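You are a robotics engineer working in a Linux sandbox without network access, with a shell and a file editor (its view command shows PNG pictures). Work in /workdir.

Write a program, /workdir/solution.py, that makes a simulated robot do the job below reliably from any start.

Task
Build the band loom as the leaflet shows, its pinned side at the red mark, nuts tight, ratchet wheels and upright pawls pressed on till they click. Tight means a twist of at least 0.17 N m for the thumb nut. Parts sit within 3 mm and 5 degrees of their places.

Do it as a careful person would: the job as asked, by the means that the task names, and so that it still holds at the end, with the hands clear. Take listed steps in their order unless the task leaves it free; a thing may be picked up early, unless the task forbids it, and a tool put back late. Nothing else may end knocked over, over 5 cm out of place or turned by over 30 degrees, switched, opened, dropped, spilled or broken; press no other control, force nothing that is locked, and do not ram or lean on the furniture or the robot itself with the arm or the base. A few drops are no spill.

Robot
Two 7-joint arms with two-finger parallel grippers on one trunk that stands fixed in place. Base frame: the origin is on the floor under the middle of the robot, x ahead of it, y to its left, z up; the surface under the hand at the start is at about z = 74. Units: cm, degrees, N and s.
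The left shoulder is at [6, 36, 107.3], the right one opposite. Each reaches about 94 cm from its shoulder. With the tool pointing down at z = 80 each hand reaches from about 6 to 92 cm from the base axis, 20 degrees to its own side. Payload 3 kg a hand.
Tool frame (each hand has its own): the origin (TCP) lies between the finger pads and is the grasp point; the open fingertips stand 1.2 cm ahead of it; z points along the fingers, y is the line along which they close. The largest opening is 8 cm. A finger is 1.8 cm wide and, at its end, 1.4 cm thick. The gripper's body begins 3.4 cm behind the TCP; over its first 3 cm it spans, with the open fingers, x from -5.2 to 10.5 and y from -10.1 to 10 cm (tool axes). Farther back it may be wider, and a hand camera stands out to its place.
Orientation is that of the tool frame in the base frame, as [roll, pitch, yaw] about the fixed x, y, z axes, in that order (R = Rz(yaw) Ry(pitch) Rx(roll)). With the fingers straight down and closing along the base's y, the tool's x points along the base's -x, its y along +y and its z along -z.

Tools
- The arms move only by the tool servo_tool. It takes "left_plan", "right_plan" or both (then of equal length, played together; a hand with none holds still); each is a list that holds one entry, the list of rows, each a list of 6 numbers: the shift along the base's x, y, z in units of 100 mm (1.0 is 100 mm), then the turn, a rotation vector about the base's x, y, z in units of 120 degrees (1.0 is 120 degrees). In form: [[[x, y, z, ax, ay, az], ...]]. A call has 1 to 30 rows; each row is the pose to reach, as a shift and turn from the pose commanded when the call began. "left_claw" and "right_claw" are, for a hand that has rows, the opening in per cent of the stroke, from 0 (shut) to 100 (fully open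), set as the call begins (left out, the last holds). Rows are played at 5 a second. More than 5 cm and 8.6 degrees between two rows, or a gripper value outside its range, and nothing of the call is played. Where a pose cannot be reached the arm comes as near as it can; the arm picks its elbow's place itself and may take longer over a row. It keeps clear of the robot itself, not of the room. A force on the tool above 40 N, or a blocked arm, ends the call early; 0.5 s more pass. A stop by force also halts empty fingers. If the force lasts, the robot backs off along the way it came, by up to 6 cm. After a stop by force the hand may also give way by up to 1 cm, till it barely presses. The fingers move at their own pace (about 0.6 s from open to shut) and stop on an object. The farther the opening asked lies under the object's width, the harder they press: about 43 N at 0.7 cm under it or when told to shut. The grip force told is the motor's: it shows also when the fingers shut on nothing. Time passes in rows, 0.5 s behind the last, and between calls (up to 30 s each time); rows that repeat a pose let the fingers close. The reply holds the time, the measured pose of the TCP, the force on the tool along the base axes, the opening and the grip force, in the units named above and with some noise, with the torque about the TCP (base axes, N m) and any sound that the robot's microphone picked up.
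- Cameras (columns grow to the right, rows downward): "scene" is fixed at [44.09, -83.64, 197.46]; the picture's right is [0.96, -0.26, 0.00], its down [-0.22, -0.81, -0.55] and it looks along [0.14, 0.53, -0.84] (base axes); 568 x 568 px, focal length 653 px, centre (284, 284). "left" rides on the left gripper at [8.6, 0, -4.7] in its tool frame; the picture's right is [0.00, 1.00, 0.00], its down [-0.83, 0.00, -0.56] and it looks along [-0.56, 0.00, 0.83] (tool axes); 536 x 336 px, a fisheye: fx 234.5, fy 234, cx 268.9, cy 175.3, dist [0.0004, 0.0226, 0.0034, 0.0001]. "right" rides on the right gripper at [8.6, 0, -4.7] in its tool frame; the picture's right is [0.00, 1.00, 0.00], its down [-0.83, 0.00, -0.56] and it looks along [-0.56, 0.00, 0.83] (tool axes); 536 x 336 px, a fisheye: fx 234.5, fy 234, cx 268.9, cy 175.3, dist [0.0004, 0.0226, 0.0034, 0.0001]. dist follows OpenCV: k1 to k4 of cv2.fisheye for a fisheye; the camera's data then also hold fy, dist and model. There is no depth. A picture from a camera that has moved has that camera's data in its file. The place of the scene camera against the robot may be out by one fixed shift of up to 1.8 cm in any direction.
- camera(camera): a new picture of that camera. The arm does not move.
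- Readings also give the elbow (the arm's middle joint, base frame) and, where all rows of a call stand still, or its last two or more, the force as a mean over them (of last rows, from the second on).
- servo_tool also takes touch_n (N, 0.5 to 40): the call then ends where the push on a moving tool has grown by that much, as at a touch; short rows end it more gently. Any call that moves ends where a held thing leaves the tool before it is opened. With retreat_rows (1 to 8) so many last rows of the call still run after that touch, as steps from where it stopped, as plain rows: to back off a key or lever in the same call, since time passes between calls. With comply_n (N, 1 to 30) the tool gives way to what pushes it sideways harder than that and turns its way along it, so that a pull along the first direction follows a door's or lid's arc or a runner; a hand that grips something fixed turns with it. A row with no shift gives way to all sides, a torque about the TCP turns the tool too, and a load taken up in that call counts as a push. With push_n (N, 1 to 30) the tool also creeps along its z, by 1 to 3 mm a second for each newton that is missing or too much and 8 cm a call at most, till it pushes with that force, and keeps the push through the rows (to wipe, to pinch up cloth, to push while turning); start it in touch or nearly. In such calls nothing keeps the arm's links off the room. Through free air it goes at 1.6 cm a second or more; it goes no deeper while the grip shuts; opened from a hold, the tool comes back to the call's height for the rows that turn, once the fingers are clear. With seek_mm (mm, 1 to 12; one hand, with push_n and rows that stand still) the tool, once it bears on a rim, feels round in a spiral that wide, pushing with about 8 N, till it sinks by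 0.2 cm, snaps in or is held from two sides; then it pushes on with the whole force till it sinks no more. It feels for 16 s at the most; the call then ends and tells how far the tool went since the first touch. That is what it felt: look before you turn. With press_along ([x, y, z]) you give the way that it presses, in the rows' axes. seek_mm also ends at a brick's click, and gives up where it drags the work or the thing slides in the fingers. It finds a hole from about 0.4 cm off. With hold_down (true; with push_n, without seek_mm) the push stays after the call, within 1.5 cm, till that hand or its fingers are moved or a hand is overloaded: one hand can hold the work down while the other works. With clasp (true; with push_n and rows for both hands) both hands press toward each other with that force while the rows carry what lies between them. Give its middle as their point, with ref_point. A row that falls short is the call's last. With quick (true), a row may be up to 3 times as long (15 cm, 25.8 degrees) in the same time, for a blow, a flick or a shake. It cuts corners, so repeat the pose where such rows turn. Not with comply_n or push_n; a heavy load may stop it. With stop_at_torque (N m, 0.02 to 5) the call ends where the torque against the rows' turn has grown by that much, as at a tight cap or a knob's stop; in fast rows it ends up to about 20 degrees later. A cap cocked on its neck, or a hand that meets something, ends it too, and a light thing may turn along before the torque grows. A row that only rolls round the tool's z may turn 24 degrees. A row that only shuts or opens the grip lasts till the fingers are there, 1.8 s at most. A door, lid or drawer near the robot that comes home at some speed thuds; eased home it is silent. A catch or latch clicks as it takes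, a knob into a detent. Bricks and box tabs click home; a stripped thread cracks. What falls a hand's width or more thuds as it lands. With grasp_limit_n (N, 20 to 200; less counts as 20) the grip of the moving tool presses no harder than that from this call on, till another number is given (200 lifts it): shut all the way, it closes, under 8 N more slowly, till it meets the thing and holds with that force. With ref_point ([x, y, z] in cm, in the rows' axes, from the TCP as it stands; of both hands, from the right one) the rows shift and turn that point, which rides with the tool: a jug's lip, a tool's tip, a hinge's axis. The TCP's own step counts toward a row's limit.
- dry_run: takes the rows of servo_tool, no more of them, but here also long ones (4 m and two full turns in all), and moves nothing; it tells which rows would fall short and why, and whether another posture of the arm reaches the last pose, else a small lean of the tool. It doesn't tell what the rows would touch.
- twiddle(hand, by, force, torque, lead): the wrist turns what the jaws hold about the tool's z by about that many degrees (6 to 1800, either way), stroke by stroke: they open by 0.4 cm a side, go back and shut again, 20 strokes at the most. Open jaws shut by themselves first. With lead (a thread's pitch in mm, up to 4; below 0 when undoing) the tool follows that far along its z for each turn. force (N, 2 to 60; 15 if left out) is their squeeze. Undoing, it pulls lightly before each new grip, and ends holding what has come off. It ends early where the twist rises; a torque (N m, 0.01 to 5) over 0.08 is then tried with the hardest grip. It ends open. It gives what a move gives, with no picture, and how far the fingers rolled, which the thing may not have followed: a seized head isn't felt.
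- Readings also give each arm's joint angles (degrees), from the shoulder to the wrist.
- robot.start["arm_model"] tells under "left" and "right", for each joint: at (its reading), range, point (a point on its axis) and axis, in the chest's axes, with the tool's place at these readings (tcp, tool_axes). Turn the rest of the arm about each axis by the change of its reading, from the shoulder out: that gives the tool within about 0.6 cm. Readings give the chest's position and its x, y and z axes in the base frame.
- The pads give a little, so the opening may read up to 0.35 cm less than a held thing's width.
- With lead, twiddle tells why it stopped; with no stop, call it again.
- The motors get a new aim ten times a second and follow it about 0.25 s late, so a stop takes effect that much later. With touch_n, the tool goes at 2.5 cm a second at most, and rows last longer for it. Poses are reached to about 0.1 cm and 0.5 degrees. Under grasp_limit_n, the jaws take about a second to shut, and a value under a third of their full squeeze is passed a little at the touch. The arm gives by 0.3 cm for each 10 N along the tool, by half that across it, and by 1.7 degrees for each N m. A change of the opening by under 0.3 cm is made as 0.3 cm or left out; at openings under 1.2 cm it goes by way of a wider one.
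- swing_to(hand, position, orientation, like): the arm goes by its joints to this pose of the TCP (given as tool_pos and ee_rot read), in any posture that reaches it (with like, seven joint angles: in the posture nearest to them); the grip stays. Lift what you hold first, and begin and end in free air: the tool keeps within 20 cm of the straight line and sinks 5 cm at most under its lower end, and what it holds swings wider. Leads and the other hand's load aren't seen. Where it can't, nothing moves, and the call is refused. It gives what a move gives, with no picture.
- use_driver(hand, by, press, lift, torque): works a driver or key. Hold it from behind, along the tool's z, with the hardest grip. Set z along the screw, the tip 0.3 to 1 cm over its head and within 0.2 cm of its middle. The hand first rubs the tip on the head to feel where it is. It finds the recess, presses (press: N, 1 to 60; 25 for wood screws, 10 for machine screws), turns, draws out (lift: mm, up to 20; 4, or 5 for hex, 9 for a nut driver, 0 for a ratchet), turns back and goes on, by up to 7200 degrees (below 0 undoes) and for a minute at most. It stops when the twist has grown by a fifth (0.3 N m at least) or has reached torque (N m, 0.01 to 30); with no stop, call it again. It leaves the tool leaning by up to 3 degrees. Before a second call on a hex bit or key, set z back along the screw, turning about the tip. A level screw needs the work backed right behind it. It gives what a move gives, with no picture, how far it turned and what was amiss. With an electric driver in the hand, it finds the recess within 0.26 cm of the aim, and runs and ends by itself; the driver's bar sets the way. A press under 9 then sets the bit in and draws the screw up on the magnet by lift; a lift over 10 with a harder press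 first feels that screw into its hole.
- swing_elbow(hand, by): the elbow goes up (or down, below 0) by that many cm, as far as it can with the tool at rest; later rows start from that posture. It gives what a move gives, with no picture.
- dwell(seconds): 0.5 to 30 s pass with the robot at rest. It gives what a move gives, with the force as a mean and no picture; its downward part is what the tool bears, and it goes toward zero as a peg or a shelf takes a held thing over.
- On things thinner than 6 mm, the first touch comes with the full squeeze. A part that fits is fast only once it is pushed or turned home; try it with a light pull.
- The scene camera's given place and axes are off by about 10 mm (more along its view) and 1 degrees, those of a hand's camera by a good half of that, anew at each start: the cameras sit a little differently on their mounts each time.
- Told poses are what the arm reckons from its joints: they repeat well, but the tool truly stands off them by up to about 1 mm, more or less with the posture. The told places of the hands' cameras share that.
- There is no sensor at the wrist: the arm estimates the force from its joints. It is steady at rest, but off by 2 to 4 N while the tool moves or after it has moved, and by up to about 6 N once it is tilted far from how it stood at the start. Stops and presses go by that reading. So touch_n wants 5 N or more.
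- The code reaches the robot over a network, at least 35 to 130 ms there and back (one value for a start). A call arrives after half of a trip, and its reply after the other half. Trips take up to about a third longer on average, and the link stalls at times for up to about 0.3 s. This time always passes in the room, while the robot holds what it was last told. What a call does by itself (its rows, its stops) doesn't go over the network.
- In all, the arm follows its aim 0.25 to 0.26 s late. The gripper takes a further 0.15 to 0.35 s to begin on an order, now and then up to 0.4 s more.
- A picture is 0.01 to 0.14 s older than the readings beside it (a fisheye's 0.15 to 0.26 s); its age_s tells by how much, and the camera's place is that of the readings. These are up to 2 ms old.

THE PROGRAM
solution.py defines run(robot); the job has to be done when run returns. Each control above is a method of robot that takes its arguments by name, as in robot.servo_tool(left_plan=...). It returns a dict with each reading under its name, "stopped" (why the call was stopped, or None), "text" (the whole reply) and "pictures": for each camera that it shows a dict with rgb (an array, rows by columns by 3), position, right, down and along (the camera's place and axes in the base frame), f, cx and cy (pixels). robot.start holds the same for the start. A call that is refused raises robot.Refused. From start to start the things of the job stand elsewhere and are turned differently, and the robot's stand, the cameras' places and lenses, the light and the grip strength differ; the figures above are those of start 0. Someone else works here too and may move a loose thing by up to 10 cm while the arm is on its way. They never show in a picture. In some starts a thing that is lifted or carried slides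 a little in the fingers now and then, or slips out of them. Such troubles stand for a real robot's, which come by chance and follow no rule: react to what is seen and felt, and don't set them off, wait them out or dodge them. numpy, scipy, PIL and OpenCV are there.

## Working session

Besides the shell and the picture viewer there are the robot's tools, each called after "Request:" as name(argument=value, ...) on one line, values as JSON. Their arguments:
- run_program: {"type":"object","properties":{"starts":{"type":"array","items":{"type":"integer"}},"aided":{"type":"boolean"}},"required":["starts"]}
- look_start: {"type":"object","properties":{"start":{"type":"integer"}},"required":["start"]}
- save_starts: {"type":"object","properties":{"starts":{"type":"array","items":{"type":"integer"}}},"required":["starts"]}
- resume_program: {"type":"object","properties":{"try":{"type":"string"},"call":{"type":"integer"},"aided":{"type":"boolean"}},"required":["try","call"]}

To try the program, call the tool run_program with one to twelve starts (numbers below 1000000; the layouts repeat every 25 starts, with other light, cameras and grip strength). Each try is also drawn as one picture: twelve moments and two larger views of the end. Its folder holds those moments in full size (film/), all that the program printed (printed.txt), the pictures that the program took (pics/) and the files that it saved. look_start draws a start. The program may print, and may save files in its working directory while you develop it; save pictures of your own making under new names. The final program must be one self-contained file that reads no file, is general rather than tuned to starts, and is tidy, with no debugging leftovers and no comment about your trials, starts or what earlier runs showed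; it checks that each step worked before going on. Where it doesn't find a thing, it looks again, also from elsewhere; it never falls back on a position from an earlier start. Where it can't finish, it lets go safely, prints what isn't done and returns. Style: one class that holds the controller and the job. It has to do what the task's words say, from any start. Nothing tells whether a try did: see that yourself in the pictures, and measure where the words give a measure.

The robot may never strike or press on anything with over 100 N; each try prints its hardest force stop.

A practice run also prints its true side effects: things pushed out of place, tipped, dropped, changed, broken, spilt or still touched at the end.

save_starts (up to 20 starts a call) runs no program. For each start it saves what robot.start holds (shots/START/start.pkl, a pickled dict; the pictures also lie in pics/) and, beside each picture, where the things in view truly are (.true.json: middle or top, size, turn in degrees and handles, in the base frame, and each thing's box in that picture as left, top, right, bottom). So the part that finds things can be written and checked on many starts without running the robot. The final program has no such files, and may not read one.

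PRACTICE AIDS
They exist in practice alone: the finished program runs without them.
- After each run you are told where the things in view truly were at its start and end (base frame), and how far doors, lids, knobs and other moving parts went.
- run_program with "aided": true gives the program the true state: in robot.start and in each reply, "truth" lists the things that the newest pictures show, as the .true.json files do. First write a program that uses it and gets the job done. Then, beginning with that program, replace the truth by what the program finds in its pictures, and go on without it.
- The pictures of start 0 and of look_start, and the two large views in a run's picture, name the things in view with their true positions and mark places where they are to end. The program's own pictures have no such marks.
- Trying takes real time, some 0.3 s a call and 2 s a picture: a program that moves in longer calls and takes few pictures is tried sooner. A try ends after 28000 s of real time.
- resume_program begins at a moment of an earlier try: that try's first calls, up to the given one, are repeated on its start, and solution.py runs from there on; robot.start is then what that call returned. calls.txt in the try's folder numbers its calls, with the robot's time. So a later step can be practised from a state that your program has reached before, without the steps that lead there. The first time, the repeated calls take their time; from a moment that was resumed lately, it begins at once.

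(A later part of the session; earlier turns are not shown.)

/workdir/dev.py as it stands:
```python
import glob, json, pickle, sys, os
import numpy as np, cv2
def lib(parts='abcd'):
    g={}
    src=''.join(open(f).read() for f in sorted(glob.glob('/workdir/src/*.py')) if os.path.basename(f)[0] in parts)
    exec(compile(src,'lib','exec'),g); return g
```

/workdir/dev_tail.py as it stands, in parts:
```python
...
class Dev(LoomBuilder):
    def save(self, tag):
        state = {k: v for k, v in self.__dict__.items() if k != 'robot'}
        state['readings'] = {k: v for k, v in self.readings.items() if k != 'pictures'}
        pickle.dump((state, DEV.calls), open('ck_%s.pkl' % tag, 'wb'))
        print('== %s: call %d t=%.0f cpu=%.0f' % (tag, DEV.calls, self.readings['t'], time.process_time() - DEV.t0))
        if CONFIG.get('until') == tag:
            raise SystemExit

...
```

```bash
cd /workdir && wc -l src/* && cat src/e_find.py
```

```text
    87 src/a_geometry.py
   258 src/b_shapes.py
    46 src/c_camera.py
   164 src/d_fit.py
   247 src/e_find.py
    70 src/f_arms.py
   421 src/g_plan.py
   752 src/h_builder.py
  2045 total

# ---------------------------------------------------------------- finding things by colour

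# Means and spreads of log red/green, log blue/green and log brightness, all against the table's colour.
TINTS = {"table": ((0.0, 0.0, -0.1), (0.06, 0.06, 0.35)), "brown": ((0.41, -0.08, -0.15), (0.08, 0.07, 0.3)),
         "red": ((1.25, 0.1, 0.25), (0.3, 0.1, 0.35)), "orange": ((0.6, -0.24, 0.0), (0.09, 0.09, 0.35)),
         "blue": ((-0.45, 0.72, 0.05), (0.17, 0.17, 0.35)), "pale": ((0.29, -0.22, 0.3), (0.06, 0.08, 0.3)),
         "teal": ((-0.5, 0.12, -0.4), (0.2, 0.07, 0.35)), "black": ((0.12, 0.1, -1.1), (0.09, 0.09, 0.3)),
         "grey": ((0.13, 0.1, 0.2), (0.05, 0.05, 0.35)), "brass": ((0.34, -0.78, 0.25), (0.12, 0.18, 0.45))}
CELL = 0.3
# The heights in its own frame at which each kind is looked for, and its main colour.
LOOKS = {"base": ((1.9,), "brown"), "pinned": ((8.2, 4.0), "pale"), "plain": ((8.2, 4.0), "pale"),
         "heddle": ((13.0, 4.0), "teal"), "board": ((4.6, 2.8), "orange"), "warp": ((0.5,), "red"), "cloth": ((0.5,), "blue"),
         "roller": ((0.2,), "orange"), "rail": ((1.0,), "brown"), "wheel": ((0.6,), "black"), "pawl": ((0.9,), "red"),
         "nut": ((0.9,), "brass"), "panel rack": ((), "grey"), "board rack": ((2.1,), "grey"), "cradle": ((3.2,), "grey")}
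# The turn about the upright after which a kind looks the same again.
PERIOD = {"board": 180, "heddle": 180, "roller": 180, "rail": 180, "wheel": 22.5, "nut": 15}
ROLLING = ("roller", "warp", "cloth")
# How far off a thing that stands on the table may be, and how far to search for it; the same for one that lies anyhow.
FLAT, ROUGH = (1, 1, 0.05, 0.1, 0.1, 3), (0.4, 0.4, 0.01, 0.01, 0.01, 2)
ADRIFT, ADRIFT_ROUGH = (0.4, 0.4, 0.4, 8, 8, 8), (0.25, 0.25, 0.25, 3, 3, 3)
# The same for a thin part that leans in the slot of its rack.
LEANING, LEANING_ROUGH = (0.3, 0.02, 0.02, 0.05, 2, 0.5), (0.2, 0.01, 0.01, 0.01, 1.2, 0.3)
# What stands in each rack, and where.
RACKED = {"panel rack": [("pinned", lying(0, -3, 0, 1.8)), ("plain", lying(0, 3, 180, 1.8))],
          "board rack": [("heddle", lying(4.9, 0, 0, 0.4)), ("board", lying(-0.05, 0, 0, 0.4)), ("board", lying(-4.7, 0, 0, 0.4))],
          "cradle": [("warp", lying(-8.3, 0, 0, 2.95)), ("cloth", lying(-2.3, 0, 0, 2.95)),
                     ("roller", lying(3.7, 0, 0, 2.95)), ("roller", lying(8.7, 0, 0, 2.95))]}


def level_grid(box, height, cell=CELL):
    x, y = np.meshgrid(np.arange(box[0], box[1], cell), np.arange(box[2], box[3], cell))
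    return np.stack([x, y, np.full_like(x, height)], -1)


def table_colour(views):
    colours = []
    for view in views:
        pixels = project(view, level_grid((58, 95, -65, 65), TABLE, 1.0))
        colours.append(sample(view.image, pixels)[in_picture(view, pixels)] + 1)
    colours = np.concatenate(colours)
    green = colours[:, 1] / colours[:, 0]
    return np.median(colours[(green > np.percentile(green, 50)) & (green < np.percentile(green, 90))], axis=0)


def tints(view):
    """For each named colour, how likely each pixel is to show it."""
    if not hasattr(view, "tints"):
        log = np.log((cv2.GaussianBlur(view.image, (3, 3), 0.7) + 1) / view.mount.table)
        traits = np.stack([log[..., 0] - log[..., 1], log[..., 2] - log[..., 1], log.max(2)], -1)
        odds = {name: (1 + (((traits - mean) / spread) ** 2).sum(2) / 6) ** -4 for name, (mean, spread) in TINTS.items()}
        total = sum(odds.values()) + 0.003
        view.tints = {name: (value / total).astype(np.float32) for name, value in odds.items()}
    return view.tints


def unexplained(view, things):
    """A mask of the pixels that show none of the things."""
    rows, columns = view.rgb.shape[:2]
    pixels = np.stack(np.meshgrid(np.arange(1, columns, 3), np.arange(1, rows, 3)), -1)
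    camera = eye(view)
    far = carry(camera, 150 * to_rays(view, pixels.reshape(-1, 2)))
    free = in_picture(view, pixels) & ~hidden(far, camera[:3, 3], view.shades + things).reshape(pixels.shape[:2])
    return cv2.resize(free.astype(np.float32), (columns, rows))


def plan_of(views, masks, grid, stuffs):
    """For each colour, how well the views agree that it is found at the points of a grid."""
    sums, total = dict.fromkeys(stuffs, 0.0), 0.1
    for view, mask in zip(views, masks):
        pixels = project(view, grid)
        weight = sample(mask, pixels, cv2.BORDER_CONSTANT) * np.minimum(1, 35 / np.linalg.norm(grid - eye(view)[:3, 3], axis=2)) ** 3
        total = total + weight
        for stuff in stuffs:
            sums[stuff] = sums[stuff] + weight * sample(tints(view)[stuff], pixels)
    return {stuff: (value / total).astype(np.float32) for stuff, value in sums.items()}


def stencil(thing, offset, height, patch):
    """For each colour, the weights that a level cut through a thing gives to a patch of the plan."""
    depth = depth_in(thing.shape, carry(inverse(offset), patch.reshape(-1, 3)) * (1, 1, 0) + (0, 0, height))
    inside, stuff = depth.min(1).reshape(patch.shape[:2]) < 0.02, thing.shape.stuff[depth.argmin(1)].reshape(patch.shape[:2])
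    away = cv2.distanceTransform((~inside).astype(np.uint8), cv2.DIST_L2, 3) * CELL
    cuts = {s: inside & (stuff == s) for s in TINTS if (inside & (stuff == s)).sum() > 8}
    weights = {s: cut / cut.sum() / len(cuts) for s, cut in cuts.items()}
    ring = (away > 0.4) & (away < 1.3)
    weights[LOOKS[thing.kind][1]] -= 0.6 * ring / ring.sum()
    return weights


def likeliest(views, others, group, box):
    """The merit and the pose of the place in a box where the colours of a group show best, its first thing
    standing upright at the height it has now. What the other things explain is left out."""
    level = group[0].pose[2, 3]
    offsets = [inverse(group[0].pose) @ thing.pose for thing in group]
    size = max(np.hypot(*carry(offset, thing.shape.skin)[:, :2].T).max() for thing, offset in zip(group, offsets))
    size = np.ceil((size + 1.3) / CELL) * CELL
    patch = level_grid((-size, size + CELL / 2, -size, size + CELL / 2), 0.0)
    masks = [unexplained(view, others) for view in views]
    layers = []
    for thing, offset in zip(group, offsets):
        for height in LOOKS[thing.kind][0]:
            weights = stencil(thing, offset, height, patch)
            grid = level_grid(box, level + offset[2, 3] + height)
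            layers.append([(plan, weights[stuff]) for stuff, plan in plan_of(views, masks, grid, weights).items()])
    best = (-1.0, group[0].pose)
    for yaw in np.arange(0, PERIOD.get(group[0].kind, 360), np.clip(45 / size, 2.5, 10)):
        twist = cv2.getRotationMatrix2D((len(patch) // 2,) * 2, -float(yaw), 1)
        merit = sum(cv2.filter2D(plan, -1, cv2.warpAffine(weights, twist, patch.shape[:2]), borderType=cv2.BORDER_CONSTANT)
                    for layer in layers for plan, weights in layer) / len(layers)
        if merit.max() > best[0]:
            best = (float(merit.max()), lying(*grid.reshape(-1, 3)[merit.argmax(), :2], yaw, level))
    return best


def inner_points(shape):
    """Points just under a shape's skin, and the colour of each."""
    owner = depth_in(shape, shape.skin).argmin(1)
    return shape.skin + np.clip(shape.middle[owner] - shape.skin, -0.2, 0.2), shape.stuff[owner]


def solids_of(thing, stuff):
    """The thing without its solids of other colours."""
    shape, keep = thing.shape, thing.shape.stuff == stuff
    return Record(pose=thing.pose, shape=Record(middle=shape.middle[keep], half=shape.half[keep], axis=shape.axis[keep],
                                                low=shape.low, high=shape.high))


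def evidence(views, others, stuff, box, cell):
    """How strongly the views speak for something new of one colour at each point of a grid over the table."""
    grid = np.stack([level_grid(box, height, cell) for height in TABLE + np.arange(cell / 2, 18, cell)])
    total = 0.0
    for view in views:
        new = cv2.erode(unexplained(view, [solids_of(thing, stuff) for thing in others if stuff in thing.shape.stuff]), np.ones((3, 3)))
        support = tints(view)[stuff] - 0.35
        image = np.maximum(support, 0) * new + 1.5 * np.minimum(support, 0) * unexplained(view, others)
        total = total + np.stack([sample(image, project(view, layer), cv2.BORDER_CONSTANT) for layer in grid])
    return total / len(views), grid


def likeliest_pose(views, others, part, box, table):
    """The pose, in any attitude, in which a part's main colour shows best within a box and over the table."""
    chance, stuff, cell = np.random.default_rng(len(views)), LOOKS[part.kind][1], 0.3 if box[3] - box[2] < 70 else 0.45
    merit, grid = evidence(views, others, stuff, box, cell)
    over_table = cv2.fillConvexPoly(np.zeros(merit.shape[1:], np.uint8), np.int32((table.outline - grid[0, 0, 0, :2]) / cell), 1)
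    merit = np.where(cv2.dilate(over_table, np.ones((15, 15))), merit, np.minimum(merit, 0))
    odds = np.maximum(merit - 0.3 * merit.max(), 0).ravel().astype(float) ** 2 + 1e-12
    spots = grid.reshape(-1, 3)[chance.choice(len(odds), 12000, p=odds / odds.sum())]
    merit = np.pad(merit, 1, constant_values=-0.5)
    points, stuffs = inner_points(part.shape)
    points = chance.permutation(points[stuffs == stuff])[:120] - part.shape.centre
    levers = np.sqrt((points ** 2).sum(1).mean() - (points ** 2).mean(0))
    level = Rotation.from_euler("z", chance.uniform(0, 7, (len(spots), 1))) * Rotation.create_group("O")[chance.integers(24, size=len(spots))]
    turns = Rotation.concatenate([level[::2], Rotation.random(len(spots) // 2, 0)])
    places = spots - turns.apply(points[chance.integers(len(points), size=len(spots))])
    for scale in np.geomspace(0.15 * levers.max() + 0.5, 0.06, 16):
        cells = np.rint((points @ turns.inv().as_matrix() + places[:, None] - grid[0, 0, 0]) / cell + 1).astype(int)
        x, y, z = np.clip(cells, 0, np.array(merit.shape[::-1]) - 1).T
        best = np.argsort(-merit[z, y, x].mean(0))[:int(8 + 80 * scale)]
        parents = np.concatenate([best, chance.choice(best, 3000)])
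        noise = scale * chance.normal(size=(len(parents), 6)) * chance.random((len(parents), 1))
        noise[:len(best)] = 0
        turns, places = turns[parents] * Rotation.from_rotvec(noise[:, 3:] / levers), places[parents] + noise[:, :3]
    return shift(*places[0]) @ turn(*turns[0].as_rotvec(degrees=True)) @ shift(*-part.shape.centre)


def attitudes(part):
    """Poses in which a part fills about the space that it fills now, each with whether it lies flat on the table."""
    shape, found = part.shape, []
    space = cKDTree(carry(part.pose, shape.skin))
    for quarter, flat in product(Rotation.create_group("O").as_rotvec(degrees=True), (True, False)):
        pose = part.pose @ shift(*shape.centre) @ turn(*quarter)
        if flat:
            axis = np.abs(pose[2, :3]).argmax()
            tilt = Rotation.align_vectors([UP], [pose[:3, axis] * np.sign(pose[2, axis])])[0]
            pose = moved(pose, np.append(np.zeros(3), tilt.as_rotvec(degrees=True)))
        pose = pose @ shift(*-shape.centre)
        pose = moved(pose, UP * flat * (TABLE - carry(pose, shape.skin)[:, 2].min()))
        if space.query(carry(pose, shape.skin))[0].mean() < 0.75:
            found.append((pose, flat))
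    return found


def fit_fallen(views, things, part):
    """Fits a part that may lie in any attitude near its pose. Where in doubt, it lies flat and upright.
    Gives the share of its edges that were found."""
    tries = []
    for part.pose, flat in attitudes(part):
        group = [Record(shape=NO_SHAPE, pose=shift(*carry(part.pose, part.shape.centre))), part]
        found = fit(views, things, [group], *((FLAT, ROUGH) if flat else (ADRIFT, ADRIFT_ROUGH)))[0]
        merit = found.share + 0.5 * colour_share(views, things, part)[0] + 0.08 * flat + 0.05 * part.pose[2, 2]
        tries.append((merit, found.share, part.pose))
    _, share, part.pose = max(tries, key=lambda entry: entry[0])
    if part.kind in ROLLING:
        part.pose = part.pose @ turn(y=np.degrees(np.arctan2(part.pose[2, 0], part.pose[2, 2])))
    return share


def colour_share(views, things, thing):
    """How much of what the views should show of a thing has the thing's colours, and how many samples tell."""
    shape, inner, found = thing.shape, inner_points(thing.shape)[0], []
    for view in views:
        camera, points = eye(view)[:3, 3], carry(thing.pose, inner)
        pixels = project(view, points)
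        keep = in_picture(view, pixels) & ~hidden(points, camera, view.shades + [t for t in things if t is not thing])
        start = carry(inverse(thing.pose), camera)
        stuffs = shape.stuff[ray_hits(shape, start, inner - start).argmin(1)]
        for stuff in set(stuffs[keep]) & set(TINTS):
            found += list(sample(tints(view)[stuff], pixels[None, keep & (stuffs == stuff)])[0])
    return float(np.sum(found) / max(len(found), 1)), len(found)


def pins_seen(views, things, panel):
    """How much brass shows where a panel would have its pins."""
    points = carry(panel.pose, [(u, v, PIN_W - SLAB) for u in (-PIN_U, PIN_U) for v in (-1.2, -1.45, -1.7)])
    others = [thing for thing in things if thing is not panel] + [Record(shape=SHAPES["plain"], pose=panel.pose)]
    found = []
    for view in views:
        pixels = project(view, points)
        keep = in_picture(view, pixels) & ~hidden(points, eye(view)[:3, 3], others + view.shades, grow=0.05)
        found += list(sample(tints(view)["brass"], pixels[None])[0][keep])
    return np.sum(found) / max(len(found), 1)


def table_plan(views, things):
    """The polygon round the table top, and the points in it where something stands that is no part of the job."""
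    grid = level_grid((40, 100, -95, 95), TABLE, 0.5)
    agreed = plan_of(views, [unexplained(view, things) for view in views], grid, ["table"])["table"]
    bare, covered = (cv2.morphologyEx(mask.astype(np.uint8), cv2.MORPH_OPEN, np.ones((5, 5), np.uint8)) for mask in (agreed > 0.5, agreed < 0.2))
    _, labels, sizes, _ = cv2.connectedComponentsWithStats(bare)
    border = cv2.convexHull(grid[labels == 1 + sizes[1:, cv2.CC_STAT_AREA].argmax()][:, :2].astype(np.float32))
    points = grid[covered > 0][:, :2]
    strange = cKDTree(cloud(things)[:, :2]).query(points)[0] > 5
    return Record(outline=border, clutter=points[strange & [cv2.pointPolygonTest(border, tuple(point), True) > 1.5 for point in points]])


def new_thing(kind, pose, rack=None):
    """A thing of the job. Its rack is what it stands in and moves with; the base is the rack of seated parts.
    It is lost from a fall till it is found, and astray till it is taken up again. Its misses are the failed tries to take it."""
    return Record(kind=kind, shape=SHAPES[kind], pose=pose, rack=rack, lost=False, astray=False, misses=[])


def put_at(group, pose):
    """Moves a group of things as one body, so that the first has this pose."""
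    change = pose @ np.linalg.inv(group[0].pose)
    for thing in group:
        thing.pose = change @ thing.pose
```

```bash
cd /workdir && cat wd.py off.py | head -70; python3 - <<'E'
from PIL import Image
ims=[Image.open(f'keep/211/pics/{n}.png') for n in ('004_left','007_right','033_left','036_left','041_right','045_right')]
W=Image.new('RGB',(536*2,336*3))
for i,m in enumerate(ims): W.paste(m,(536*(i%2),336*(i//2)))
W.save('v/t211.png')
E
```

```text
from off import *
import glob,re,os
def pics(run):
    fs=sorted((f[5:-4] for f in glob.glob('runs/%s/pics/*.png'%run) if not os.path.basename(f).startswith('000')),key=lambda f:int(os.path.basename(f).split('_')[0]))
    cs=[int(l.split()[0]) for l in open('runs/%s/calls.txt'%run) if 'camera' in l]
    return dict(zip(cs,fs)) if len(cs)==len(fs) else {}
def held_views(kind,runs):
    out=[]
    for run in runs:
        m=pics(run)
        if not m: print('no pics',run); continue
        b=state(run+'/ck_end.pkl'); z=None
        for l in open('runs/%s/log.txt'%run):
            q=re.match(r'\s+pick %s \w+ at .* z\[(.*?)\]'%kind,l)
            if q: z=eval(q.group(1))
            q=re.match(r'\s+#(\d+) held %s'%kind,l)
            if q: out.append((run,int(q.group(1)),round(np.degrees(np.arccos(min(1,-z[2])))),view_from(b,m[max(c for c in m if c<=int(q.group(1)))],2.35 if kind=='wheel' else 1.72)))
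    return out
RUNS=['032_start%d'%s for s in (26,27,29,33,34,35,37,39,48,61)]
if __name__=='__main__':
    D=held_views('wheel',RUNS); print(len(D))
    ims=[cv2.resize(np.clip(v.rgb[175:305,200:340,::-1]*1.6,0,255).astype(np.uint8),None,fx=2,fy=2,interpolation=cv2.INTER_CUBIC) for _,_,_,v in D]
    for im,d in zip(ims,D): cv2.putText(im,'%s %d L%d'%(d[0][-2:],d[1],d[2]),(4,14),0,.5,(0,255,255),1)
    ims+= [ims[0]*0]*(-len(ims)%7)
    cv2.imwrite('v/w3.png',np.vstack([np.hstack(ims[i:i+7]) for i in range(0,len(ims),7)]))
"""Offline: a view from a saved picture, with the state of a checkpoint."""
import dev,pickle,json,sys
G=dev.lib('abcdefgh'); globals().update(G)
from PIL import Image
def state(path):
    st,c=pickle.load(open('runs/'+path,'rb')); b=LoomBuilder.__new__(LoomBuilder); b.__dict__.update(st)
    for t in b.things: t.shape=SHAPES[t.kind]; t.misses=getattr(t,'misses',[])
    return b
def view_from(b,path,width=None):
    hand='left' if 'left' in path else 'right'
    p=json.load(open('runs/'+path+'.json')); rgb=np.array(Image.open('runs/'+path+'.png').convert('RGB'))
    tool=b.camera_pose(p)@inverse(b.told[hand])
    return Record(rgb=rgb,image=rgb.astype(np.float32),gain=edge_gain(rgb.astype(np.float32)),dist=np.array(p['dist']),focus=np.array([p['f'],p['fy']]),centre=np.array([p['cx'],p['cy']]),tool=tool,mount=b.mount[hand],
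                  shades=[Record(shape=finger_shade(round(width or b.width(hand),1)),pose=tool)])
def draw(view,things,which,name=None,box=None,k=4):
    im=cv2.resize(np.ascontiguousarray(view.rgb[:,:,::-1]),None,fx=k,fy=k,interpolation=cv2.INTER_CUBIC)
    for w in which:
        t=trace(view,things,w,w.pose)
        if t is not None:
            f,c=nearest_edge(t.change,np.zeros(len(t.weight)),2.0)
            for p,ff,cc in zip(t.pixels,f,c):
                cv2.circle(im,tuple(np.rint(((p+.5)*k-.5)*16).astype(int)),16,(0,255,0) if abs(ff)<.8 and cc>.3 else (255,0,255),-1,cv2.LINE_AA,4)
    if box: im=im[box[1]*k:box[3]*k,box[0]*k:box[2]*k]
    if name: cv2.imwrite(name,im)
    return im
def rnd(a,n=2): return np.round(np.asarray(a,float),n).tolist()
```

View /workdir/v/t211.png

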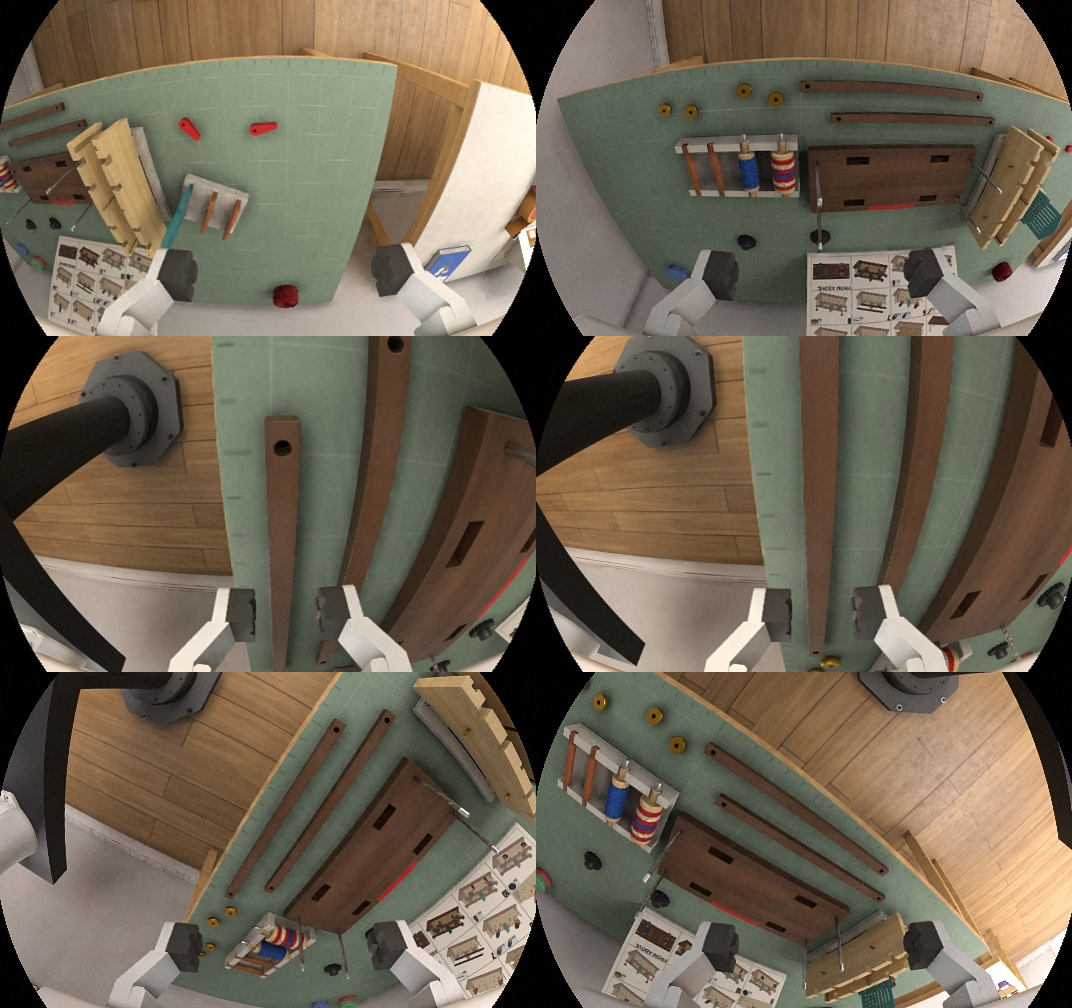

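```bash
cd /workdir && sed -n 1,330p src/h_builder.py
```

```text
# ---------------------------------------------------------------- the job

# Pairs of lookouts for the two hands: x, y, yaw and lean.
LOOKOUTS = (((57, 50, 0, 0), (57, -22, 0, 0)), ((57, 14, 0, 0), (57, -60, 0, 0)),
            ((72, 8, -180, -18), (74, -52, 180, -18)), ((74, 44, -180, -18), (72, -18, 180, -18)))
PARKING = {"left": pointing_down((48, 47, 105)), "right": pointing_down((48, -47, 105))}
PARKED_POSTURE = [-6, -18, -6, 140, -3, 58, -10]
# Where a hand swings between pointing down and pointing ahead, over the table, and the joint angles for both.
DOWN = {"left": pointing_down((72, 30, 105)), "right": pointing_down((72, -30, 105))}
AHEAD = {"left": pointing_down((74, 14, 104), 180, -90), "right": pointing_down((74, -14, 104), 180, -90)}
DOWN_POSTURE, AHEAD_POSTURE = [3, 21, 2, 93, -1, 66, 6], [51, 23, -31, 115, -149, 45, -11]
WHOLE_TABLE = (48, 99, -76, 70)
# How far off a part in the fingers may be and how far to search, in the tool's axes: as taken, and after it has slid.
SNUG, SNUG_ROUGH = (0.08, 0.03, 0.05, 0.1, 0.2, 0.2), (0.08, 0.02, 0.05, 0.01, 0.2, 0.1)
SLID, SLID_ROUGH = (0.3, 0.03, 0.3, 0.2, 3, 0.3), (0.25, 0.02, 0.25, 0.01, 2, 0.1)
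# The same for a part that has rolled about its bore, in its own axes, and for a part that the other hand holds.
ROLLED, ROLLED_ROUGH = (0.15, 0.08, 0.05, 0.1, 0.1, 3), (0.1, 0.06, 0.05, 0.01, 0.01, 2)
OFFERED, OFFERED_ROUGH = (0.3, 0.3, 0.3, 1, 2, 1), (0.2, 0.2, 0.2, 0.3, 1, 0.3)
# The turns about the bore from which a wheel's teeth and a pawl's tip are sought.
ROLLS = {"wheel": (0, 7.5, -7.5), "pawl": (0, 9, -9, 18, -18, 27, -27, 36, -36)}
# The shifts and tilts in the plane of the pads from which a part that has slid is sought.
SLIDES = [shift(x, 0, z) @ turn(y=tilt) for (x, z), tilt in product(
    ((0, 0), (0, 0.7), (0, 1.4), (0, -0.7), (0.7, 0), (-0.7, 0), (0.7, 0.7), (-0.7, 0.7)), (0, 6, -6, 12, -12))]
# The angle of one stroke on a nut, and the twists (N m) to try for in turn, since weak fingers slip on a tight nut.
STROKE, TWISTS = 280, (0.27, 0.27, 0.27, 0.25, 0.25, 0.23, 0.23, 0.21, 0.21)
# How far past the touch a hand aims, in turn, to press a part home. The arms give like springs: about 20 to 32 N.
PUSHES = (1.2, 1.7, 2.1)


class LoomBuilder:
    """Finds the parts, slides the base to the table's edge and seats the parts in the leaflet's order."""

    def __init__(self, robot):
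        self.robot, self.readings = robot, robot.start
        self.aim = {hand: self.tool(hand) for hand in HANDS}
        self.told = {hand: inverse(self.tool(hand)) @ self.camera_pose(robot.start["pictures"][hand]) for hand in HANDS}
        self.mount = {hand: Record(pose=self.told[hand]) for hand in HANDS}
        self.load = dict.fromkeys(HANDS)
        self.things, self.base, self.table, self.clicked = [], None, None, False

    # ------------------------------------------------------------ arms and cameras

    def tool(self, hand):
        pose = shift(*self.readings[hand + "_tool_pos"])
        pose[:3, :3] = Rotation.from_euler("xyz", self.readings[hand + "_ee_rot"], degrees=True).as_matrix()
        return pose

    def width(self, hand):
        return self.readings[hand + "_width"]

    @staticmethod
    def claws(width, *hands):
        return {hand + "_claw": 12.5 * min(width, OPEN) for hand in hands}

    def hand_points(self, hand):
        return carry(self.tool(hand), hand_shape(round(self.width(hand), 1)).skin)

    @staticmethod
    def camera_pose(picture):
        pose = shift(*picture["position"])
        pose[:3, :3] = Rotation.from_matrix(np.array([picture[k] for k in ("right", "down", "along")]).T).as_matrix()
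        return pose

    def note(self, readings):
        """Takes in a reply: held parts go with their hands."""
        self.readings = readings
        self.clicked |= "snap" in readings["text"] or "click" in readings["text"]
        for hand, load in self.load.items():
            if load:
                load.part.pose = self.tool(hand) @ load.held

    def play(self, paths, rest=0, **options):
        """Leads hands through poses, and tells whether they came to the end unhindered."""
        count = max(map(len, paths.values())) + rest
        paths = {hand: path + path[-1:] * (count - len(path)) for hand, path in paths.items()}
        done = 0
        while done < count:
            rows = {hand: np.array([gap(self.aim[hand], pose) for pose in path[done:done + 30]]) for hand, path in paths.items()}
            wide = np.flatnonzero(np.max([np.linalg.norm(r[:, 3:], axis=1) for r in rows.values()], axis=0) > 165)
            size = wide[0] if len(wide) else min(30, count - done)
            plans = {hand + "_plan": [(r[:size] / (10, 10, 10, 120, 120, 120)).tolist()] for hand, r in rows.items()}
            self.note(self.robot.servo_tool(**plans, **options))
            done += size
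            stopped = self.readings["stopped"]
            for hand, path in paths.items():
                if not stopped and "push_n" not in options:
                    self.aim[hand] = path[done - 1]
                elif "touch_n" in options and "on the row's line" in stopped:
                    way = unit(gap(self.aim[hand], path[done - 1])[:3])
                    self.aim[hand] = moved(self.aim[hand], way * (gap(self.aim[hand], self.tool(hand))[:3] @ way))
                else:
                    self.aim[hand] = self.tool(hand)
            self.check_loads()
            if stopped:
                return False
        return True

    def check_loads(self):
        for hand, load in self.load.items():
            if load and ("(%s hand): the held thing left" % hand in (self.readings["stopped"] or "") or self.width(hand) < load.width - 0.35):
                self.lose(hand)

    def lose(self, hand):
        """Notes that a part has slipped from the fingers. That is felt late, so it is sought a little back along its way."""
        load, self.load[hand] = self.load[hand], None
        part, back = load.part, (load.origin - load.part.pose)[:2, 3]
        x, y = part.pose[:2, 3] + unit(back) * min(6.0, np.linalg.norm(back) / 2)
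        part.pose, part.lost = lying(x, y, heading(part.pose), TABLE + REST[part.kind]), True
        raise RuntimeError("the %s slipped from the fingers" % part.kind)

    def go(self, hand, goal, pace=3.0, rest=0, **options):
        return self.play({hand: stretch_of(hand, self.aim[hand], goal, pace)}, rest, **options)

    def set_fingers(self, width, *hands):
        self.play({hand: [self.aim[hand]] for hand in hands}, **self.claws(width, *hands))

    def raise_elbow(self, hand, slack=0.22):
        """Brings back an elbow that has drifted aside, as it does while the wrist rolls far. Slack is the slope left to its axis."""
        for _ in range(0 if points_ahead(self.aim[hand]) else 4):
            before = self.readings[hand + "_joint angles"][1:3]
            if abs(np.sin(np.radians(before)).prod()) > slack:
                self.note(self.robot.swing_elbow(hand=hand, by=20))
            if abs(self.readings[hand + "_joint angles"][2] - before[1]) < 1:
                return

    def travel(self, hand, goal, width=None):
        """Takes a hand over the things to a pose."""
        self.raise_elbow(hand)
        load = self.load[hand] and self.load[hand].part
        path = route(hand, self.aim[hand], goal, width or self.width(hand), self.things, load)
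        if not self.play({hand: path}, rest=2, **(self.claws(width, hand) if width else {})):
            raise RuntimeError("the %s hand was stopped on its way: %s" % (hand, self.readings["stopped"]))
        if (np.abs(gap(self.tool(hand), goal)) > (2,) * 3 + (10,) * 3).any():
            self.aim[hand] = self.tool(hand)
            raise RuntimeError("the %s hand fell short" % hand)

    def park(self, hand):
        if np.linalg.norm(gap(self.aim[hand], PARKING[hand])) > 5:
            self.travel(hand, PARKING[hand])

    def swing(self, hand, goal, posture):
        """Goes by the joints to a pose with the fingers pointing ahead or down."""
        angles = [180, -90, 0] if goal[0, 2] > 0.5 else [180, 0, 180]
        self.note(self.robot.swing_to(hand=hand, position=goal[:3, 3].tolist(), orientation=angles, like=posture))
        self.aim[hand] = self.tool(hand)
        self.check_loads()

    def line_up(self, hand, goal, way, points, slack):
        """Brings the tool to a pose, till some points that ride with it are within a slack of their places.
        It always arrives along the same way, since the joints stick a little."""
        aim = goal
        for _ in range(4):
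            self.play({hand: stretch_of(hand, self.aim[hand], moved(aim, -0.8 * way), 2.0) + [moved(aim, -0.4 * way), aim]}, rest=2)
            miss = gap(self.tool(hand), goal)
            ends = miss[:3] + np.cross(np.radians(miss[3:]), points @ goal[:3, :3].T)
            if np.linalg.norm(np.cross(ends, way), axis=1).max() < slack and np.linalg.norm(miss[3:]) < 10 * slack and abs(miss[:3] @ way) < 0.15:
                break
            aim = moved(aim, 0.8 * miss)

    def look(self, hand):
        """A view from a hand's camera. A picture is older than its pose, so it waits till the arm has stopped creeping."""
        for _ in range(3):
            before = self.tool(hand)
            self.note(self.robot.dwell(seconds=0.5))
            if (np.abs(gap(before, self.tool(hand))) < (0.08,) * 3 + (0.15,) * 3).all():
                break
        picture = self.robot.camera(camera=hand)["pictures"][hand]
        shades = [Record(shape=finger_shade(round(self.width(hand), 1)), pose=self.tool(hand)),
                  Record(shape=hand_shape(round(self.width(OTHER[hand]), 1)), pose=self.tool(OTHER[hand]))]
        image = picture["rgb"].astype(np.float32)
        return Record(rgb=picture["rgb"], image=image, gain=edge_gain(image), dist=np.array(picture["dist"]),
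                      focus=np.array([picture["f"], picture["fy"]]), centre=np.array([picture["cx"], picture["cy"]]),
                      tool=self.camera_pose(picture) @ inverse(self.told[hand]), mount=self.mount[hand], shades=shades)

    # ------------------------------------------------------------ knowing where things are

    def group(self, thing):
        """The things that move together with one, the carrier first."""
        carrier = thing.rack or thing
        return [carrier] + [other for other in self.things if other.rack is carrier]

    def look_round(self):
        """Views of the whole table from above."""
        views = []
        self.play({hand: stretch_of(hand, self.aim[hand], within_reach(hand, moved(self.aim[hand], (105 - self.aim[hand][2, 3]) * UP)))
                   for hand in HANDS})
        for spots in LOOKOUTS:
            goals = {hand: pointing_down((x, y, 105), yaw, lean) for hand, (x, y, yaw, lean) in zip(HANDS, spots)}
            self.play({hand: stretch_of(hand, self.aim[hand], goals[hand]) for hand in HANDS}, rest=2)
            views += [self.look(hand) for hand in HANDS]
        return views

    def find(self, views, kind):
        """Adds the likeliest new thing of a kind, with what stands in it, and gives that group."""
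        first = new_thing(kind, lying(0, 0, 0))
        group = [first] + [new_thing(inside, first.pose @ offset, first) for inside, offset in RACKED.get(kind, ())]
        put_at(group, likeliest(views, self.things, group, WHOLE_TABLE)[1])
        self.things += group
        return group

    def survey(self):
        """Finds the table and all things on it, and how the hands' cameras truly sit."""
        views, mounts = self.look_round(), list(self.mount.values())
        for mount in mounts:
            mount.table = table_colour([view for view in views if view.mount is mount])
        large = [self.find(views, kind) for kind in ("base", "panel rack", "board rack", "cradle")]
        for mount in mounts:
            fit([view for view in views if view.mount is mount], self.things, large[:1], FLAT, (0.3, 0.3, 0.01, 0.01, 0.01, 0.7), [mount])
        for group in large[1:]:
            fit(views, self.things, [group], FLAT, ROUGH)
        fit(views, self.things, large, FLAT, None, mounts)
        for kind in ["rail", "wheel", "pawl"] * 2 + ["nut"] * 4:
            fit(views, self.things, [self.find(views, kind)], FLAT, ROUGH)
        fit(views, self.things, [[thing] for thing in self.things], FLAT, None, mounts)
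        pinned, plain = large[1][1:]
        if pins_seen(views, self.things, plain) > pins_seen(views, self.things, pinned):
            pinned.pose, plain.pose = plain.pose, pinned.pose
        self.base, self.table = large[0][0], table_plan(views, self.things)

    def refit(self, views, thing):
        """Corrects the place of a thing at rest, and tells whether it is about where it was thought to be."""
        members = self.group(thing)
        before = shift(*members[0].pose[:3, 3])
        group, phases = [Record(shape=NO_SHAPE, pose=before)] + members, ROLLS["wheel"] if members[0].kind == "wheel" else (0,)
        found = best_fit(views, self.things, group, [before @ turn(z=phase) for phase in phases], FLAT, ROUGH)
        if found.share > 0.5 and thing.rack and thing.rack.kind == "board rack":
            best_fit(views, self.things, [thing], [thing.pose @ turn(y=lean) for lean in (0, 2, -2)], LEANING, LEANING_ROUGH)
        colour = colour_share(views, self.things, thing)[0]
        if found.share > (0.35 if colour > 0.8 else 0.5) and colour > (0.1 if members[0] is self.base else 0.3):
            return True
        put_at(group, before)
        return False

    def refit_loom(self, views):
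        """Corrects the place of the loom by its base and side panels, since the other parts have play."""
        firm = [thing for thing in self.group(self.base) if thing.kind in ("base", "pinned", "plain")]
        others = [Record(pose=self.base.pose)] + [thing for thing in self.group(self.base) if thing.kind not in ("base", "pinned", "plain")]
        found = fit(views, self.things, [firm], (0.3, 0.3, 0.04, 0.04, 0.04, 0.7), (0.25, 0.25, 0.01, 0.01, 0.01, 0.6))[0]
        put_at(others, self.base.pose)
        if found.share < 0.4:
            raise RuntimeError("the loom is not where it was")

    def view_of(self, hand, point, side, height):
        """A view of a point from a height. The side is the camera's bearing, from the robot's side toward the hand's own."""
        tool = pointing_down((*point[:2], height), bearing(hand, point) + (side if hand == "right" else -side))
        self.travel(hand, clear_above(hand, tool @ shift(x=0.25 * (height - TABLE)), self.width(hand), self.things))
        return self.look(hand)

    def find_again(self, hand, thing, moved_away=True):
        """Looks for the base, a rack or what stands in them: round its old place from three sides, then all over the table."""
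        group, views = self.group(thing), []
        others = [other for other in self.things if all(other is not member for member in group)]
        (x, y), reach = group[0].pose[:2, 3], 13 + np.linalg.norm(group[0].shape.high[:2])
        self.park(OTHER[hand])
        for side in (0, 60, -60, None):
            if side is None:
                views, box = self.look_round(), WHOLE_TABLE
            else:
                views, box = views + [self.view_of(hand, (x, y), side, 99)], (x - reach, x + reach, y - reach, y + reach)
            if not moved_away and self.refit(views, thing):
                return
            put_at(group, likeliest(views, others, group, box)[1])
            if self.refit(views, thing):
                return
        if thing.kind not in WIDTH:
            raise RuntimeError("the %s cannot be found" % thing.kind)
        self.find_part(thing)

    def find_part(self, part):
        """Looks for a part that may lie anyhow: round its place, then all over the table, and closely where it shows."""
        others, (x, y) = [thing for thing in self.things if thing is not part], part.pose[:2, 3]
        reach, part.rack, part.lost = 14 + np.linalg.norm(part.shape.high[:2]), None, True
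        for box in ((x - reach, x + reach, y - reach, y + reach), WHOLE_TABLE):
            hand = nearer_hand(part.pose[:3, 3])
            self.park(OTHER[hand])
            views = self.look_round() if box is WHOLE_TABLE else [self.view_of(hand, (x, y), side, 98) for side in (-90, 10, 130)]
            part.pose = likeliest_pose(views, others, part, box, self.table)
            centre = carry(part.pose, part.shape.centre)
            hand = nearer_hand(centre)
            self.park(OTHER[hand])
            views += [self.view_of(hand, centre, side, centre[2] + 10) for side in (180, 70, -40)]
            size = 4 + np.linalg.norm(part.shape.high - part.shape.low) / 2
            box = centre[0] - size, centre[0] + size, centre[1] - size, centre[1] + size
            part.pose = likeliest_pose(views, others, part, box, self.table)
            if fit_fallen(views, self.things, part) > 0.45 and colour_share(views, self.things, part)[0] > 0.35:
                part.lost, part.astray = False, True
                return
        raise RuntimeError("the %s cannot be found" % part.kind)

    def refit_load(self, hand, views):
        """Corrects where the held part sits in the fingers, and notes if it has slid, rolled or tilted in them.
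        Gives the share of its edges that were found."""
        load, tool = self.load[hand], self.tool(hand)
        part, rolls = load.part, ROLLS.get(load.part.kind, (0,))

        def fitted(poses, spread, rough):
            """The best fit from some poses: its share and the pose. Only a push drives a part deeper into the hand."""
            tries = []
            for part.pose in poses:
                share = fit(views, self.things, [[Record(shape=NO_SHAPE, pose=tool), part]], spread, rough)[0].share
                if len(rolls) > 1:
                    pose = part.pose
                    fit(views, self.things, [[part]], ROLLED, ROLLED_ROUGH)
                    part.pose = pose @ turn(z=heading(inverse(pose) @ part.pose))
                    share = fit(views, self.things, [[Record(shape=NO_SHAPE, pose=tool), part]], SNUG)[0].share
                deeper = -(inverse(tool) @ part.pose @ inverse(load.held))[2, 3]
                tries.append((share * (load.pushed or deeper < 0.3), part.pose))
            return max(tries, key=lambda entry: entry[0])

        poses = [part.pose @ turn(z=roll) for roll in rolls]
        share, pose = fitted(poses, SNUG, SNUG_ROUGH)
        for _ in range(3):
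            starts = [pose] if share > 0.75 else [tool @ slide @ inverse(tool) @ start for slide, start in product(SLIDES, poses)]
            better, slid = fitted(starts, SLID, SLID_ROUGH)
            if better < share + 0.08:
                break
            share, pose, poses = better, slid, [slid]
        part.pose, before, load.held = pose, load.held, inverse(tool) @ pose
        load.slid |= (np.abs(gap(np.eye(4), load.held @ inverse(before))) > (0.45,) * 3 + (3,) * 3).any()
        return share

    # ------------------------------------------------------------ taking and leaving

    def grasp(self, part, take):
        """Shuts a hand on a part. Tells whether it has it. From right above it, a rail's ends and the length of a
        thin part are hard to see, so these are first viewed from aside."""
        hand, opening, views = take.hand, min(take.width + GAPE, OPEN), []
        over = part.pose @ take.hold @ shift(z=-HOVER)
        if part.rack is None and part.kind in ("rail", "board", "heddle", "pinned", "plain"):
```

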